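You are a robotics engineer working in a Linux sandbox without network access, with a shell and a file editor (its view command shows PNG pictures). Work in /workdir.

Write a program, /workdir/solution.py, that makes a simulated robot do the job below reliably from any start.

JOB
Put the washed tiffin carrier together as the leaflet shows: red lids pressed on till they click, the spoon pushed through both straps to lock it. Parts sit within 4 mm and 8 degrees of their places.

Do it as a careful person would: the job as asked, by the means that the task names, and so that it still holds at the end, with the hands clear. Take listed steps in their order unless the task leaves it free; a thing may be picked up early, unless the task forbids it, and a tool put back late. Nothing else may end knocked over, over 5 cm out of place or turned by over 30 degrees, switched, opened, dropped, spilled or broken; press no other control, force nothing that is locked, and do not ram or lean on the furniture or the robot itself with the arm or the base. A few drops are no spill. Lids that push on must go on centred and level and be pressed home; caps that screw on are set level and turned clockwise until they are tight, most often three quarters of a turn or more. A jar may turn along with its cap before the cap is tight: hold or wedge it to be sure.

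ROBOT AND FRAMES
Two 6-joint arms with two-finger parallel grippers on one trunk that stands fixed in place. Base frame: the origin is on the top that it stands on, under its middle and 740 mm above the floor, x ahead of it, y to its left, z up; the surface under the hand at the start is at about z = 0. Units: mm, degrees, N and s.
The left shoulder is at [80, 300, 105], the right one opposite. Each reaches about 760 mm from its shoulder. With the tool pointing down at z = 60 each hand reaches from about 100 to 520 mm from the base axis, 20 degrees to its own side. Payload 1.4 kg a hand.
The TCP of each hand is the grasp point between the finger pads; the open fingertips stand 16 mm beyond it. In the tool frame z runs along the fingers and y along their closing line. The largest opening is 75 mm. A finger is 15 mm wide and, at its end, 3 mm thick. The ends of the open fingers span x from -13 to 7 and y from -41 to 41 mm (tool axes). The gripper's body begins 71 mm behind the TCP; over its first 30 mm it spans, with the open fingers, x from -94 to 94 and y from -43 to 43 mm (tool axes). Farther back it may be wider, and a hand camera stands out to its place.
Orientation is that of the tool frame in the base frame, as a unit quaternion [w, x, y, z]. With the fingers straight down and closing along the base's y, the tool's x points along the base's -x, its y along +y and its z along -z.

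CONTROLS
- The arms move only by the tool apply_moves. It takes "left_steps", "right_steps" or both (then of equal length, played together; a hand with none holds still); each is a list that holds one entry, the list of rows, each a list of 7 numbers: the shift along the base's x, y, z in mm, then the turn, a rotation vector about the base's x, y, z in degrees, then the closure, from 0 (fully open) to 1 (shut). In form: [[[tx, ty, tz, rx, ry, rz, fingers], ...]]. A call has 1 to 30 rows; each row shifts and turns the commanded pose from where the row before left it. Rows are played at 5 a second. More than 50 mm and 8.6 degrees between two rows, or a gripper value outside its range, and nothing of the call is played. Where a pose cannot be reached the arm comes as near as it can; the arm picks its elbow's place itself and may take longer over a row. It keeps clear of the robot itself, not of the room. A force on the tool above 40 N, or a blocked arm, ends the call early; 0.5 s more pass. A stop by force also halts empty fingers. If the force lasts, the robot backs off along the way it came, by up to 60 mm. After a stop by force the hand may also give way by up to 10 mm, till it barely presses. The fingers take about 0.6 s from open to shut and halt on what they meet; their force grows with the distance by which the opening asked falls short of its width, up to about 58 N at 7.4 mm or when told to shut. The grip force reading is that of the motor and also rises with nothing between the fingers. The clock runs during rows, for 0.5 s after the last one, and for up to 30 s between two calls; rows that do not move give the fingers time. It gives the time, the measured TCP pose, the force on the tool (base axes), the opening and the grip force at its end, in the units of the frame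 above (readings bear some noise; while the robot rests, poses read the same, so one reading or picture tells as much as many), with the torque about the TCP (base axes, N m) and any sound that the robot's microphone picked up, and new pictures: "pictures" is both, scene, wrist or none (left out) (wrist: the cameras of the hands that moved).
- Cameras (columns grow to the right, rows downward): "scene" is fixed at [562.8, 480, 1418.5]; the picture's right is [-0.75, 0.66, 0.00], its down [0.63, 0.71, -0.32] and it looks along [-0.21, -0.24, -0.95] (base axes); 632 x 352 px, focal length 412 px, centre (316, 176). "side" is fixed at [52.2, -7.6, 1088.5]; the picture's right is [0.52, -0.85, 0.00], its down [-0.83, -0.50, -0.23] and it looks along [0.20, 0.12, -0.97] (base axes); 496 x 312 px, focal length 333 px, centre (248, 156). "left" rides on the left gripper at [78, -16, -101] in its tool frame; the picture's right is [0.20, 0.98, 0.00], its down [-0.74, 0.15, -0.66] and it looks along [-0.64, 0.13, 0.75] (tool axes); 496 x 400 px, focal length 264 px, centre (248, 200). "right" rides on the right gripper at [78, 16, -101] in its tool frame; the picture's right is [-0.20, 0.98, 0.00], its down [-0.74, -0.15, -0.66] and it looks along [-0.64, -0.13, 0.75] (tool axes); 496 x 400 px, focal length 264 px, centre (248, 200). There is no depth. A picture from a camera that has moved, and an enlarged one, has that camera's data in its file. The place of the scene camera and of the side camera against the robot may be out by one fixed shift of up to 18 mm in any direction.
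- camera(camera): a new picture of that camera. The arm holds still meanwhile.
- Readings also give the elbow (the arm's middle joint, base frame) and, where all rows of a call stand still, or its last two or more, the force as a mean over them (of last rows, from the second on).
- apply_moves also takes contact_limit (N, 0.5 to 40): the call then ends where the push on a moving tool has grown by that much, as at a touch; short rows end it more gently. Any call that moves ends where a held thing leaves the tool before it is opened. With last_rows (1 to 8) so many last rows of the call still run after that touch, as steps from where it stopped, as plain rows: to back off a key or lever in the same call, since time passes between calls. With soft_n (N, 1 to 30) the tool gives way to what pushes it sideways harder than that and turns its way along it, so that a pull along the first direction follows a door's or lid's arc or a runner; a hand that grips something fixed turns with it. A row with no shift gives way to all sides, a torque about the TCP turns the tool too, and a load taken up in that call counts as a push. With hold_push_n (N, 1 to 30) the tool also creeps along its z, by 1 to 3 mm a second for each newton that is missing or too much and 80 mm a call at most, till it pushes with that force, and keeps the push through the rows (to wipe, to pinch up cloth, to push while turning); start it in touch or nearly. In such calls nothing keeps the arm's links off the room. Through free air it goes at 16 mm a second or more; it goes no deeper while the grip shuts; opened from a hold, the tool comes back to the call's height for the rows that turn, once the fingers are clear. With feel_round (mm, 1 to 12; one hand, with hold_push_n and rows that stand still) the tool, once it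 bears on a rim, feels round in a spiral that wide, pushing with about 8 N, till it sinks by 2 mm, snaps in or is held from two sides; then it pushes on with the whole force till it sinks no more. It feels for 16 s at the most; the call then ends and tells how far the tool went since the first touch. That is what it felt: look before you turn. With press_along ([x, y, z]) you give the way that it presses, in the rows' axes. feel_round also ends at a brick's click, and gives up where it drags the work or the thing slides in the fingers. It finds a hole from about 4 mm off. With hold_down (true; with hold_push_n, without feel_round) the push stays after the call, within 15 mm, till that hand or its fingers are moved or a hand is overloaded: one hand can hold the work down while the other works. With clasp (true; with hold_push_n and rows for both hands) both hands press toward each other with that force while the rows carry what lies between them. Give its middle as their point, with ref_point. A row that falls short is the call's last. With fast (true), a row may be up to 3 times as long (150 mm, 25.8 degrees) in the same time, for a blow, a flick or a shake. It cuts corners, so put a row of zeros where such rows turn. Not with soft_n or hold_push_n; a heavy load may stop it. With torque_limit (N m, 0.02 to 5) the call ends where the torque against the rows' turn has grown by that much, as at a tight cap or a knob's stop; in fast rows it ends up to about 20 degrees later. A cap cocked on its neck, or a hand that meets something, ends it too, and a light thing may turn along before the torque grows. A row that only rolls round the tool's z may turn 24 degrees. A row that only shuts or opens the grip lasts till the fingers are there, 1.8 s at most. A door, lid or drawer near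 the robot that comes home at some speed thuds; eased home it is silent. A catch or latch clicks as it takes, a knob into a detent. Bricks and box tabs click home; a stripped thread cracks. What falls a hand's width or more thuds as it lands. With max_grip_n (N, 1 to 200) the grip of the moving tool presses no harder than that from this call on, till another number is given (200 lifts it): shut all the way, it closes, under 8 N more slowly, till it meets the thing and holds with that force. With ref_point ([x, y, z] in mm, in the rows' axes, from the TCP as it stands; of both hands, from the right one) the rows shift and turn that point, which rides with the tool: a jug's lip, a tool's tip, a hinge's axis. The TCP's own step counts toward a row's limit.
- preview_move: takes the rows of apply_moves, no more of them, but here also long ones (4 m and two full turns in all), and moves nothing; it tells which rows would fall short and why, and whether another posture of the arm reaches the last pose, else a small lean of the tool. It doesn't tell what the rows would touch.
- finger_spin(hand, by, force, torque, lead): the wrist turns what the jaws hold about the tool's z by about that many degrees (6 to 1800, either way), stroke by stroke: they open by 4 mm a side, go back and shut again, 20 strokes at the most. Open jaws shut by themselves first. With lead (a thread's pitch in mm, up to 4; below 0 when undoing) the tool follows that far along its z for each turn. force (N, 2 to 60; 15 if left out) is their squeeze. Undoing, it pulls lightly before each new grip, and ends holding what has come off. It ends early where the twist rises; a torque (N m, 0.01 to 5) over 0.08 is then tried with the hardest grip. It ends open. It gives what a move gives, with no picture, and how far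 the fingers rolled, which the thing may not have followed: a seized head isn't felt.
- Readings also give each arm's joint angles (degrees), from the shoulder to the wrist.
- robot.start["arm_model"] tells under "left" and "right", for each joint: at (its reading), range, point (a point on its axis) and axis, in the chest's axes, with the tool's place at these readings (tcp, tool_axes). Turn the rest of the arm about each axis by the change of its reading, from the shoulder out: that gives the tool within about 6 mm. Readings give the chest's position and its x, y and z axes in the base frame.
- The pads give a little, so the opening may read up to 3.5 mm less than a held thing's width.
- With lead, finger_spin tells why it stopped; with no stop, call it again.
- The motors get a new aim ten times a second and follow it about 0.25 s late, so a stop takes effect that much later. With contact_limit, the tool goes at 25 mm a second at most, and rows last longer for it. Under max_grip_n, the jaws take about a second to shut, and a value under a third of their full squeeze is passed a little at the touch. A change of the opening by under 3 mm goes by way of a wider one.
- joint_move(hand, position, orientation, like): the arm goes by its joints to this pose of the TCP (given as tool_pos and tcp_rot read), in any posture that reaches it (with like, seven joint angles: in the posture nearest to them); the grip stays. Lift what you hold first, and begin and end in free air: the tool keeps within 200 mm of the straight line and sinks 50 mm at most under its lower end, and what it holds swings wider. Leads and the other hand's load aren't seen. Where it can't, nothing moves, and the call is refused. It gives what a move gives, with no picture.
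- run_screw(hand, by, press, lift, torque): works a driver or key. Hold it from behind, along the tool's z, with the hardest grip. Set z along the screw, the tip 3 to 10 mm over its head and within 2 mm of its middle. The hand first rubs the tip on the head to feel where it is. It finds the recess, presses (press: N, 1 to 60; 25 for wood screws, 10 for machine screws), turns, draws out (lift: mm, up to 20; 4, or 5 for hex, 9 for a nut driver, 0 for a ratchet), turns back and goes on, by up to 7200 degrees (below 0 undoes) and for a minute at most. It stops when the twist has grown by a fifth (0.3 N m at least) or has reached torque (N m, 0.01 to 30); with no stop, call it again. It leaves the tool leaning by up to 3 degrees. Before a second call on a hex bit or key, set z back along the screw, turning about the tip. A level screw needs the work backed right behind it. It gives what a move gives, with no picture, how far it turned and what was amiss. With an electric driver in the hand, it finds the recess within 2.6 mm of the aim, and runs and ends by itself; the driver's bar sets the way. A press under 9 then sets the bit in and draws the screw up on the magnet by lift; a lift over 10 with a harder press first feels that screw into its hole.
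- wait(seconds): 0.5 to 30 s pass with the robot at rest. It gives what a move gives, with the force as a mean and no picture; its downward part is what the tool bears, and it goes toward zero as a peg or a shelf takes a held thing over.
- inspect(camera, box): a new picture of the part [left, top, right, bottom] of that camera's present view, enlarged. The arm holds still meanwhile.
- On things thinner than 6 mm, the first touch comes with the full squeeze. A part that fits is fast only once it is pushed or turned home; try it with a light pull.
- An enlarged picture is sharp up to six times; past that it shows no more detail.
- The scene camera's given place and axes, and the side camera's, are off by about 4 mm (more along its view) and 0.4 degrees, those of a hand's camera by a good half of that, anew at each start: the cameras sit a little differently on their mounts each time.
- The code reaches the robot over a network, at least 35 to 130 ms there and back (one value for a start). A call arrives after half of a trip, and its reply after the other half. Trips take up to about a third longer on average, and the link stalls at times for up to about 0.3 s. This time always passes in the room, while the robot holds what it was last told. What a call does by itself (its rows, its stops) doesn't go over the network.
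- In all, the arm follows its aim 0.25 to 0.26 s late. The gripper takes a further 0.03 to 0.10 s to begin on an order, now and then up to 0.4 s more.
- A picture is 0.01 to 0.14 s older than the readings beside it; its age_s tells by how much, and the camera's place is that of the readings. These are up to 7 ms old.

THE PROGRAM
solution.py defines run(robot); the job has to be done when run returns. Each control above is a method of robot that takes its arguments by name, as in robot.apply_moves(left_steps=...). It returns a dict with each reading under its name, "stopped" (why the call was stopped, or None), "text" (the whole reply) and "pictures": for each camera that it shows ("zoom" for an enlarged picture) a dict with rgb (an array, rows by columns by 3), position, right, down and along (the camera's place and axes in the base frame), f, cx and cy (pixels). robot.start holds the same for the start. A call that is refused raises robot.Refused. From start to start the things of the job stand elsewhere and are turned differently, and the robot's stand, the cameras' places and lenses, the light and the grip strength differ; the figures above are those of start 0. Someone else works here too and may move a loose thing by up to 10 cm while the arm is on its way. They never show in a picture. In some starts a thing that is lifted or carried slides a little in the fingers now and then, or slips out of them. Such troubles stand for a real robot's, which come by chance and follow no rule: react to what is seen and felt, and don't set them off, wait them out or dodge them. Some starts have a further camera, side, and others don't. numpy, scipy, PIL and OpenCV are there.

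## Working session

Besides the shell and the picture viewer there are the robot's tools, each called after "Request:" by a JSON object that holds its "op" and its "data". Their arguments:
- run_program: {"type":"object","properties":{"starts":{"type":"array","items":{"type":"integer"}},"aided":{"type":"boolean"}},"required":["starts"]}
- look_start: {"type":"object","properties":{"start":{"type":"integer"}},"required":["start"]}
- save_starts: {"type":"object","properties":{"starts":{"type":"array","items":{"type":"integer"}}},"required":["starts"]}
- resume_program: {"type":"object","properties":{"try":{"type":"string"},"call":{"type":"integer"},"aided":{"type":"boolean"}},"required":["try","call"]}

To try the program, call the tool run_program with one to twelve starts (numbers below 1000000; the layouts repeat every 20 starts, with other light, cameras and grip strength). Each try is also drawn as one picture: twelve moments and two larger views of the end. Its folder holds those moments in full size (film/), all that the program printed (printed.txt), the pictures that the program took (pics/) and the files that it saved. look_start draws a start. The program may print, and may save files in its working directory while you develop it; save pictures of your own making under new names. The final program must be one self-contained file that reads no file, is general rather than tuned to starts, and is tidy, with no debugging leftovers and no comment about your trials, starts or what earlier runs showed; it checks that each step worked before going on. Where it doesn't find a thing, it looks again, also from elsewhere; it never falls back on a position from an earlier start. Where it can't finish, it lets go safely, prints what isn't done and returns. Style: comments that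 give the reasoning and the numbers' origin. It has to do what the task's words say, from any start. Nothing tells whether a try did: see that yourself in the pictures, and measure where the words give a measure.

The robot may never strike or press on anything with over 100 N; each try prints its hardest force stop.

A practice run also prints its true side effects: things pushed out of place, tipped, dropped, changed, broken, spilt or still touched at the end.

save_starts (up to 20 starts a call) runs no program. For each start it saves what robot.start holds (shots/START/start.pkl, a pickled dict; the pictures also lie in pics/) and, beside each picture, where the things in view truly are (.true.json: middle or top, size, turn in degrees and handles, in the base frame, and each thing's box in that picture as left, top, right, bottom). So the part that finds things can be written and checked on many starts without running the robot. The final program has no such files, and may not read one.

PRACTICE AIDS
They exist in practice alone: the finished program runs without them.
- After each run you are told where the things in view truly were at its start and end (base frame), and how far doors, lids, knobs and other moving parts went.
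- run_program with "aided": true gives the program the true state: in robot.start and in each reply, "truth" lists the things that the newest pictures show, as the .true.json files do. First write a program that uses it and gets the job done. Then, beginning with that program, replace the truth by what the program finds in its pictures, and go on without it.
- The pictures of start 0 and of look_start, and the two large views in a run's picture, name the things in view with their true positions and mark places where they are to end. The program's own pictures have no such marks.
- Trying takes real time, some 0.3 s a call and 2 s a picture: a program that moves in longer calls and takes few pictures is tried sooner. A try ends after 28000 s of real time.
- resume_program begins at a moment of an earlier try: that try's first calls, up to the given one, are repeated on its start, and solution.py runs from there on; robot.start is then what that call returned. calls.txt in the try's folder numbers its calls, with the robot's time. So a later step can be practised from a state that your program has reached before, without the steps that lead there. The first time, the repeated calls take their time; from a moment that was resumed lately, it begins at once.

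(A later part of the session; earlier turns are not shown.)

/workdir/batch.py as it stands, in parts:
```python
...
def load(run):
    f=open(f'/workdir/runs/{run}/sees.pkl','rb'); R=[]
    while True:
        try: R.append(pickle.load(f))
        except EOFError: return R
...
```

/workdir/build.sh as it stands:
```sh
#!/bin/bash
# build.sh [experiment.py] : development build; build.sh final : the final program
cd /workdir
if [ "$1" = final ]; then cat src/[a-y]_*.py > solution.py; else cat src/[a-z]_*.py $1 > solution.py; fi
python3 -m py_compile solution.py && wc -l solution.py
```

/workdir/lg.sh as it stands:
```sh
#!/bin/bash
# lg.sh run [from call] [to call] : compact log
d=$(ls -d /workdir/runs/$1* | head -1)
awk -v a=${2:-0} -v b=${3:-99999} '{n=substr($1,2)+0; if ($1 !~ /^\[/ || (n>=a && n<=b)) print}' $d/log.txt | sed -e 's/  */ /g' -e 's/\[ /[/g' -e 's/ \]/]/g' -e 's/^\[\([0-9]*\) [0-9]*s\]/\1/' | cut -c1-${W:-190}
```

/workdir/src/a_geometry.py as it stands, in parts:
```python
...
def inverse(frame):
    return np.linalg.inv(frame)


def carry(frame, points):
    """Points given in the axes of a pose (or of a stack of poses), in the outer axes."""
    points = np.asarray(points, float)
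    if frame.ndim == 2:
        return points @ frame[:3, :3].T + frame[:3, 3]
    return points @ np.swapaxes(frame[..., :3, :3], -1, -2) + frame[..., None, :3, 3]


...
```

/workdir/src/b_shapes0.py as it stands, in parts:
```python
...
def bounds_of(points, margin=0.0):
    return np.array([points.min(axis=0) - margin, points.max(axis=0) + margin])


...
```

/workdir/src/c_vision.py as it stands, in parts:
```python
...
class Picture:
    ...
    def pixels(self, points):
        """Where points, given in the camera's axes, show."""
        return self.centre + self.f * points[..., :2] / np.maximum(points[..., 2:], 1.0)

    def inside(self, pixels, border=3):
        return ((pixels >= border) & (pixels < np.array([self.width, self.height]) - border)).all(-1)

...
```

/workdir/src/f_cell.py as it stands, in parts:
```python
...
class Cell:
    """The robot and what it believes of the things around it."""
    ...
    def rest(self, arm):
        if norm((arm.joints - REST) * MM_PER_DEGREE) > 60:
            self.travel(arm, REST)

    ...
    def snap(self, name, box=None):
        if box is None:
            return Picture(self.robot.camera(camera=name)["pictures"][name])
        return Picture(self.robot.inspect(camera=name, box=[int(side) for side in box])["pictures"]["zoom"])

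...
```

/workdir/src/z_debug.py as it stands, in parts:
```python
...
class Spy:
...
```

Request:
{"op": "run_program", "data": {"starts": [0,4], "aided": true}}

```text
start 0: the program ran to its end; ended at 211 s after 146 calls; force stops 0; side effects: none; picture: runs/015_start0/film.png
truly, at the start (base frame, mm): tiffin frame middle [350.0, 150.0, 92.0], turned -90.0 degrees; two-well tin middle [290.0, 330.0, 28.0], turned -50.0 degrees; pickle pot middle [149.0, -2.0, 15.0], turned -73.0 degrees; pickle pot middle [112.0, -107.0, 15.0], turned 62.0 degrees; two-well tin middle [290.0, 490.0, 28.0], turned -50.0 degrees; pickle pot middle [374.0, -381.0, 15.0], turned -99.0 degrees; pickle pot middle [295.0, -219.0, 19.0], turned -90.0 degrees; deep grooved tin middle [450.0, 330.0, 33.0], turned -50.0 degrees; long divider middle [495.0, -180.0, 18.0], turned -90.0 degrees; short divider middle [445.0, -180.0, 18.0], turned -90.0 degrees; flat inner lid middle [468.0, -25.0, 11.0], turned -90.0 degrees; black-knobbed lid middle [450.0, 490.0, 15.0], turned -90.0 degrees; carrying handle middle [340.0, -287.0, 32.0], turned 0.0 degrees; locking spoon middle [235.0, -90.0, 14.0], turned -90.0 degrees; pickle pot lid middle [368.0, 15.0, 9.0], turned -90.0 degrees; pickle pot lid middle [309.0, -64.0, 9.0], turned 92.0 degrees
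truly, at the end (base frame, mm): tiffin frame middle [350.0, 150.0, 92.0], turned -90.0 degrees; two-well tin middle [290.0, 330.0, 28.0], turned -50.0 degrees; pickle pot middle [322.0, 150.0, 23.0], turned -112.0 degrees; pickle pot middle [45.0, -111.0, 15.0], turned 62.0 degrees; two-well tin middle [351.0, 150.0, 28.0], turned -89.0 degrees; pickle pot middle [374.0, -381.0, 15.0], turned -99.0 degrees; pickle pot middle [295.0, -219.0, 19.0], turned -90.0 degrees; deep grooved tin middle [450.0, 330.0, 33.0], turned -50.0 degrees; long divider middle [495.0, -180.0, 18.0], turned -90.0 degrees; short divider middle [445.0, -180.0, 18.0], turned -90.0 degrees; flat inner lid middle [468.0, -25.0, 11.0], turned -90.0 degrees; black-knobbed lid middle [450.0, 490.0, 15.0], turned -90.0 degrees; carrying handle middle [340.0, -287.0, 32.0], turned 0.0 degrees; locking spoon middle [235.0, -90.0, 14.0], turned -90.0 degrees; pickle pot lid middle [368.0, 15.0, 9.0], turned -90.0 degrees; pickle pot lid middle [309.0, -64.0, 9.0], turned 92.0 degrees
  return self.pick(arm, part, grip) or arm
           ~~~~~~~~~^^^^^^^^^^^^^^^^^
  File "solution.py", line 1891, in call
    r = plain(self, arm, *a, **k)
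  File "solution.py", line 1625, in pick
    raise Lost(f"the {part.kind.name} isn't where it was")
<run_path>.Lost: the pot isn't where it was

start 4: the program ran to its end; ended at 418 s after 308 calls; force stops 0; side effects: none; picture: runs/015_start4/film.png
truly, at the start (base frame, mm): tiffin frame middle [300.0, 0.0, 92.0], turned -90.0 degrees; two-well tin middle [240.0, 181.0, 28.0], turned -51.0 degrees; pickle pot middle [124.0, -17.0, 15.0], turned 125.0 degrees; pickle pot middle [258.0, -282.0, 19.0], turned -154.0 degrees; two-well tin middle [244.0, 341.0, 28.0], turned -51.0 degrees; pickle pot middle [544.0, -345.0, 15.0], turned 94.0 degrees; pickle pot middle [24.0, -173.0, 15.0], turned -139.0 degrees; deep grooved tin middle [400.0, 178.0, 33.0], turned -51.0 degrees; long divider middle [445.0, -330.0, 18.0], turned -90.0 degrees; short divider middle [395.0, -330.0, 18.0], turned -90.0 degrees; flat inner lid middle [418.0, -175.0, 11.0], turned -90.0 degrees; black-knobbed lid middle [404.0, 338.0, 15.0], turned -91.0 degrees; carrying handle middle [290.0, -437.0, 32.0], turned 0.0 degrees; locking spoon middle [185.0, -240.0, 14.0], turned -90.0 degrees; pickle pot lid middle [265.0, -121.0, 9.0], turned -69.0 degrees; pickle pot lid middle [318.0, -213.0, 9.0], turned -90.0 degrees
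truly, at the end (base frame, mm): tiffin frame middle [300.0, 0.0, 92.0], turned -90.0 degrees; two-well tin middle [301.0, 1.0, 28.0], turned -90.0 degrees; pickle pot middle [272.0, 2.0, 23.0], turned -160.0 degrees; pickle pot middle [258.0, -282.0, 19.0], turned -154.0 degrees; two-well tin middle [244.0, 341.0, 28.0], turned -51.0 degrees; pickle pot middle [331.0, 2.0, 23.0], turned 139.0 degrees; pickle pot middle [24.0, -173.0, 15.0], turned -139.0 degrees; deep grooved tin middle [331.0, 188.0, 33.0], turned -52.0 degrees; long divider middle [445.0, -330.0, 18.0], turned -90.0 degrees; short divider middle [395.0, -330.0, 18.0], turned -90.0 degrees; flat inner lid middle [418.0, -175.0, 11.0], turned -90.0 degrees; black-knobbed lid middle [404.0, 338.0, 15.0], turned -91.0 degrees; carrying handle middle [290.0, -437.0, 32.0], turned 0.0 degrees; locking spoon middle [185.0, -240.0, 14.0], turned -90.0 degrees; pickle pot lid middle [331.0, 2.0, 36.0], turned -140.0 degrees; pickle pot lid middle [318.0, -213.0, 9.0], turned -90.0 degrees
urn self.pick(arm, part, grip) or arm
           ~~~~~~~~~^^^^^^^^^^^^^^^^^
  File "solution.py", line 1891, in call
    r = plain(self, arm, *a, **k)
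  File "solution.py", line 1625, in pick
    raise Lost(f"the {part.kind.name} isn't where it was")
<run_path>.Lost: the deep tin isn't where it was
```

```bash
cd /workdir && cat > gl.py <<'E'
import sys,re,glob,numpy as np
np.set_printoptions(precision=2,suppress=True)
for d in sorted(glob.glob(f'/workdir/runs/{sys.argv[1]}*')):
    M=[];prev=None
    for l in open(d+'/log.txt'):
        m=re.search(r'glide . z=(\S+) miss \[(.*?)\] (\S+) F \[(.*?)\]',l)
        if m:
            z=float(m[1]); F=np.array(m[4].split(),float)
            if prev is not None and np.abs(F).max()<7: M.append([abs(z-prev),*map(float,m[2].split()),float(m[3])])
            prev=z
    M=np.array(M)
    for n,s in (('small',M[:,0]<3),('big',M[:,0]>=3)): print(d[-12:],n,s.sum(),'rms',np.sqrt((M[s,1:]**2).mean(0)),'max',np.abs(M[s,1:]).max(0))
E
python3 gl.py 015; ./lg.sh 015_start4 30 | grep -v "glide\|see " | head -60;  ./lg.sh 015_start4 265 300 | cut -c1-120
```

```text
s/015_start0 small 19 rms [0.97 0.63 0.65 0.38] max [2.2 1.3 1.3 0.8]
s/015_start0 big 42 rms [1.08 0.92 0.77 0.41] max [4.1 2.8 3.1 1. ]
s/015_start4 small 57 rms [0.81 0.77 1.04 0.37] max [3.  2.1 2.5 0.8]
s/015_start4 big 82 rms [1.19 0.96 1.01 0.47] max [3.2 3.1 2.9 1. ]
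47 width 2.7
47 PLACE right two-well tin
82 enter 6 0 False [1.9 -1.68 0.41 0.33] 
88 after True [1.06 0.24 0.05 0.87]
92 truth tiffin frame [300.0, 0.0, 92.0] -90.0 0 [0.0, 184.0] belief [301.04 1.26 3.96] -91.0
92 truth two-well tin [300.0, 1.0, 28.0] -90.0 0 [4.0, 52.0] belief [301.04 1.26 3.96] -91.0
92 fetch pot left worth 3.123427241582895 wanted left 2.8776664313050886 [123.67 -17.47 0.03] tilt 0.0
92 PICK left pot
110 width 43.7
110 PLACE left pot
129 enter 3 0 True [0.37 -0.59 0.46 0.] 
135 after True [0.71 0.04 0.08 0.]
136 truth pickle pot [271.0, 1.0, 23.0] -161.0 0 [8.0, 38.0] belief [272.05 1.57 7.56] -162.4
136 fetch pot right worth 3.4709909949537554 wanted left 3.2595079456375142 [540.34 -347.72 0.] tilt 38.00000000000003
136 PICK right pot
160 width 42.8
160 PLACE right pot
185 enter 3 0 True [2.8 0.04 0.67 0.] 
191 after True [2.61 1.63 1.54 0.]
192 truth pickle pot [330.0, 2.0, 23.0] 141.0 0 [8.0, 38.0] belief [332.52 2.2 8.89] 137.5
192 fetch red lid right worth 1.3144604063583296 wanted left 1.2405925959313706 [453.55 -424.08 4.] tilt 20.0
192 PICK right red lid
210 width 50.0
210 PLACE right red lid
232 reply {'heard': 'snap'}
237 enter 8 0 False [3.06 -3.87 0.84 0.] snap
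243 after True [0.93 -0.1 0.3 0.]
244 fetch red lid right worth 1.9921909443728993 wanted left 1.9144838105693527 [265.54 -121.18 4.12] tilt 38.0
244 PICK right red lid
261 width 50.4
261 PLACE right red lid
288 reply {'heard': 'snap'}
296 enter 8 0 True [5.58 -2.77 1.71 0.] snap
302 after True [0.81 0.09 0.6 0.]
303 truth pickle pot lid [331.0, 2.0, 36.0] -140.0 0 [31.0, 42.0] belief [332.67 2.52 31.06] -139.0
303 fetch deep tin left worth 8.3 wanted left 8.0 [399.91 178.01 3.97] tilt 28.0
303 PICK left deep tin
308 Traceback (most recent call last):
 File "solution.py", line 1901, in run
 red_lids(cell); cell.assemble()
 ~~~~~~~~~~~~~^^
 File "solution.py", line 1808, in assemble
 deep = self.put_tier(GROOVED_TIN, tin, frame)
 File "solution.py", line 1794, in put_tier
 return self.put(Seat(kind, below, (0, 0, step), gates, 1.5, STRAP_TOP + 10 - level, frame))
 ~~~~~~~~^^^^^^^^^^^^^^^^^^^^^^^^^^^^^^^^^^^^^^^^^^^^^^^^^^^^^^^^^^^^^^^^^^^^^^^^^^^^
 File "solution.py", line 1785, in put
 arm = self.fetch(seat, parts)
 File "solution.py", line 1778, in fetch
 return self.pick(arm, part, grip) or arm
 ~~~~~~~~~^^^^^^^^^^^^^^^^^
 File "solution.py", line 1891, in call
 r = plain(self, arm, *a, **k)
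 File "solution.py", line 1625, in pick
 raise Lost(f"the {part.kind.name} isn't where it was")
<run_path>.Lost: the deep tin isn't where it was

267 see 267 frame: OK 0.83/17/264 0.86/2/259 [0.5 2.9 0.2 0.2 0. -1.2] sd [0.7 0.7 0.5]
267 see 267 two-well tin: OK 0.90/8/215 [0.1 0.5 0.7 0.1 -0. 0.3] sd [0.4 0.3 0.4]
267 see 267 pot: OK 0.96/6/170 [0.4 0.9 -0.8 0.2 0. 0.] sd [1. 0.9 1.]
269 see 269 red lid: OK 0.88/1/114 [0. 0.1 -0.2 0. -0.1 0.] sd [0.6 0.6 0.3]
269 see 269 frame: OK 0.85/2/275 [0.1 -0.2 -0.2 0. 0. -0.] sd [0.1 0.2 0.2]
269 see 269 two-well tin: OK 0.89/3/214 [-0.1 0.2 0.3 0. 0. 0.] sd [0.1 0.2 0.2]
269 see 269 pot: OK 0.96/1/170 [0.1 0.1 -0.1 0. -0. -0.] sd [0.7 0.6 0.8]
270 glide r z=91.3 miss [2.2 0.2 0.5] 0.9 F [-3. -3. -2.] 
271 glide r z=91.3 miss [-0. -0.8 -0.3] 0.3 F [1. 2. 3.] 
272 glide r z=66.8 miss [1.2 1.2 0.3] 0.5 F [-1. 1. 2.] 
273 glide r z=42.3 miss [0.4 0.6 1.] 0.3 F [-0. -1. 3.] 
275 see 275 red lid: OK 0.85/6/114 0.90/0/114 [-1.8 1.5 -0.5 1.3 1.2 0.] sd [0.5 0.5 0.3]
275 see 275 frame: OK 0.87/4/204 [-0.4 -0.9 0.3 -0. -0.1 0.] sd [0.5 0.5 0.4]
275 see 275 two-well tin: OK 0.84/2/273 0.84/1/273 [-0.2 0.2 -0.2 -0. 0. 0.1] sd [0.2 0.3 0.3]
275 see 275 pot: OK 0.82/1/67 0.84/1/67 [0.1 0.1 -0.1 -0. -0.1 -0.] sd [0.6 0.5 0.7]
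276 glide r z=42.8 miss [-3. -1.4 -1.9] 0.7 F [-3. -4. -2.] 
277 glide r z=42.8 miss [1.2 -0.3 0.5] 0.4 F [2. 2. 2.] 
278 glide r z=42.8 miss [-0.8 -0.6 -0.1] 0.3 F [-1. -1. 0.] 
279 glide r z=42.8 miss [0. -1. 0.] 0.2 F [2. 3. 1.] 
280 glide r z=42.8 miss [0.6 0.8 1.1] 0.3 F [2. 6. 1.] 
281 glide r z=42.8 miss [1. 0.3 1.2] 0.3 F [-2. -2. -2.] 
282 glide r z=40.6 miss [0.3 -0. -1.3] 0.3 F [-1. -2. 0.] 
283 glide r z=38.5 miss [0.6 0.7 -1.] 0.3 F [-0. 1. 3.] 
284 glide r z=36.3 miss [1. 0.3 -1.] 0.3 F [0. -0. 3.] 
285 glide r z=34.2 miss [-2.4 0.3 -2.5] 0.8 F [-1. -0. 6.] 
286 glide r z=32.0 miss [-5. -0.1 -3.4] 1.7 F [-0. 1. 8.] 
288 reply {'heard': 'snap'}
296 see 296 red lid: OK 1.00/2/61 [-0.4 0.4 -0. -0. -0.3 -0.] sd [0.9 0.8 0.5]
296 see 296 frame: OK 0.88/5/152 [0.3 -0.5 0.2 -0.4 0. 0.1] sd [0.6 0.6 0.5]
296 see 296 two-well tin: OK 0.80/21/280 0.81/20/280 [0.1 0.1 -1.6 -0.2 0. 0.1] sd [0.2 0.2 0.3]
296 see 296 pot: NO 0.74/42/144 0.76/38/143 [1.4 1.2 2.7 -0.3 0.5 -0.1] sd [0.4 0.4 0.4]
296 enter 8 0 True [5.58 -2.77 1.71 0.] snap
297 glide r z=47.9 miss [-0.8 0.3 -1.5] 0.5 F [-1. 1. 8.] 
299 glide r z=77.5 miss [-1.9 -1.2 1.2] 0.5 F [-0. 1. -4.] 
300 glide r z=107.5 miss [-0.7 -1.4 0.3] 0.5 F [0. 0. -3.] 
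 File "solution.py", line 1901, in run
 red_lids(cell); cell.assemble()
 ~~~~~~~~~~~~~^^
 File "solution.py", line 1808, in assemble
 deep = self.put_tier(GROOVED_TIN, tin, frame)
 File "solution.py", line 1794, in put_tier
 return self.put(Seat(kind, below, (0, 0, step), gates, 1.5, STRAP_TOP + 10 - level, frame))
 ~~~~~~~~^^^^^^^^^^^^^^^^^^^^^^^^^^^^^^^^^^^^^^^^^^^^^^^^^^^^^^^^^^^^^^^^^^^^^^^^^^^^
 File "solution.py", line 1785, in put
 arm = self.fetch(seat, parts)
 File "solution.py", line 1778, in fetch
 return self.pick(arm, part, grip) or arm
 ~~~~~~~~~^^^^^^^^^^^^^^^^^
 File "solution.py", line 1891, in call
 r = plain(self, arm, *a, **k)
 File "solution.py", line 1625, in pick
 raise Lost(f"the {part.kind.name} isn't where it was")
<run_path>.Lost: the deep tin isn't where it was
```

```bash
cd /workdir
cat > e7.py <<'E'
def run(robot):
    cell = Cell(Spy(robot))
    for arm in cell.arms: cell.rest(arm)
    for name in ('scene',):
        lens = cell.snap(name); size = np.array([lens.width, lens.height])
        grid = np.array([(x, y, 0) for x in range(-80, 721, 20) for y in range(-600, 601, 20)], float)
        seen = carry(inverse(lens.frame), grid); px = lens.pixels(seen); ok = lens.inside(px, 0); px = px[ok]
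        share = max(lens.f / np.median(seen[:, 2]) / 0.9, 1 / 6)
        low, high = bounds_of(px); tile = share * size; n = np.ceil((high - low) / tile / .95).astype(int)
        for i in range(n[0]):
            for j in range(n[1]):
                c = low + (high - low - tile) * np.array([i, j]) / np.maximum(n - 1, 1); c = np.clip(c, 0, size - tile)
                if ((px > c) & (px < c + tile)).all(1).sum() > 15: cell.snap(name, [*c, *(c + tile)])
    if 'side' in cell.lenses: cell.snap('side')
E
./build.sh e7.py; python3 - <<'E'
import pickle,numpy as np
for s in range(20):
    d=pickle.load(open(f'/workdir/shots/{s}/start.pkl','rb'))['pictures']; c=d['scene']; print(s,np.round(c['position']),np.round(c['along'],2),round(c['f']),c['rgb'].shape[:2],'side' in d and np.round(d['side']['position']))
E
```

```text
1910 solution.py
0 [ 563.  480. 1418.] [-0.21 -0.24 -0.95] 412 (352, 632) [  52.   -8. 1088.]
1 [-82.  20. 616.] [ 0.52  0.13 -0.84] 212 (352, 632) [ 183.  417. 1097.]
2 [-82.  22. 616.] [ 0.53  0.15 -0.84] 218 (352, 632) [-69. 590. 885.]
3 [ 377.  401. 1100.] [-0.12 -0.27 -0.96] 280 (352, 632) [  84. -179. 1088.]
4 [ -20.   99. 1072.] [ 0.17 -0.16 -0.97] 323 (352, 632) [ 458. -405. 1402.]
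5 [ 366.  438. 1461.] [-0.08 -0.21 -0.97] 412 (352, 632) [ -69. -297.  976.]
6 [-166.    8. 1427.] [ 0.33  0.06 -0.94] 484 (352, 632) [ 613.  399. 1106.]
7 [-127.   26. 1420.] [ 0.24 -0.1  -0.97] 484 (352, 632) [567. 414. 965.]
8 [  47. -153. 1111.] [ 0.14  0.17 -0.98] 291 (352, 632) [-120.  620.  919.]
9 [ 365. -144. 1517.] [-0.1   0.04 -0.99] 443 (352, 632) [-155.  369.  946.]
10 [-88.  20. 610.] [ 0.46  0.13 -0.88] 257 (352, 632) [ 612.   54. 1112.]
11 [-76.   6. 620.] [ 0.58  0.04 -0.81] 273 (352, 632) [-80. 532. 967.]
12 [ -41.    9. 1435.] [ 0.26  0.05 -0.96] 484 (352, 632) [-134.  597.  851.]
13 [ 554.  399. 1065.] [-0.27 -0.22 -0.94] 321 (352, 632) [  11.  -96. 1064.]
14 [-205.  -82. 1446.] [ 0.3   0.13 -0.94] 484 (352, 632) [-58. 602. 980.]
15 [-73.   6. 624.] [ 0.62  0.04 -0.79] 251 (352, 632) [ 491.  246. 1135.]
16 [ 270. -364. 1488.] [ 0.01  0.19 -0.98] 414 (352, 632) [-168.  468.  872.]
17 [  13. -325. 1099.] [ 0.16  0.22 -0.96] 347 (352, 632) [  78.  389. 1424.]
18 [-90.  27. 610.] [ 0.45  0.17 -0.88] 211 (352, 632) [ 381.  339. 1135.]
19 [ 358. -386. 1486.] [-0.14  0.21 -0.97] 423 (352, 632) [  32.  -19. 1146.]
```

```bash
cd /workdir && ls && wc -l src/*.py && cat e7.py e9.py
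```

```text
__pycache__
an.py
batch.py
build.sh
cal1.py
cal2.py
cal3.py
e1.py
e10.py
e2.py
e3.py
e4.py
e5.py
e6.py
e7.py
e8.py
e9.py
ed.py
explib.py
feas.py
gl.py
k0.py
kin.py
lg.sh
meas.py
mont.py
pics
runs
shots
solution.py
src
start0
tmp
vs.py
vt.py
  159 src/a_geometry.py
  200 src/b_shapes0.py
  191 src/b_shapes1.py
  214 src/c_vision.py
   70 src/d_kinds.py
  180 src/d_planning0.py
  171 src/d_tracking.py
   67 src/e_arm.py
  249 src/f_cell.py
  279 src/g_handling.py
   35 src/i_job.py
   81 src/z_debug.py
 1896 total
def run(robot):
    cell = Cell(Spy(robot))
    for arm in cell.arms: cell.rest(arm)
    for name in ('scene',):
        lens = cell.snap(name); size = np.array([lens.width, lens.height])
        grid = np.array([(x, y, 0) for x in range(-80, 721, 20) for y in range(-600, 601, 20)], float)
        seen = carry(inverse(lens.frame), grid); px = lens.pixels(seen); ok = lens.inside(px, 0); px = px[ok]
        share = max(lens.f / np.median(seen[:, 2]) / 0.9, 1 / 6)
        low, high = bounds_of(px); tile = share * size; n = np.ceil((high - low) / tile / .95).astype(int)
        for i in range(n[0]):
            for j in range(n[1]):
                c = low + (high - low - tile) * np.array([i, j]) / np.maximum(n - 1, 1); c = np.clip(c, 0, size - tile)
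                if ((px > c) & (px < c + tile)).all(1).sum() > 15: cell.snap(name, [*c, *(c + tile)])
    if 'side' in cell.lenses: cell.snap('side')
def run(robot):
    cell = Job(Spy(robot)); truth_parts(cell)
    try:
        for arm in cell.arms: cell.rest(arm)
        red_lids(cell); cell.assemble()
    except Exception: say(traceback.format_exc()); print(traceback.format_exc()[-300:])
```

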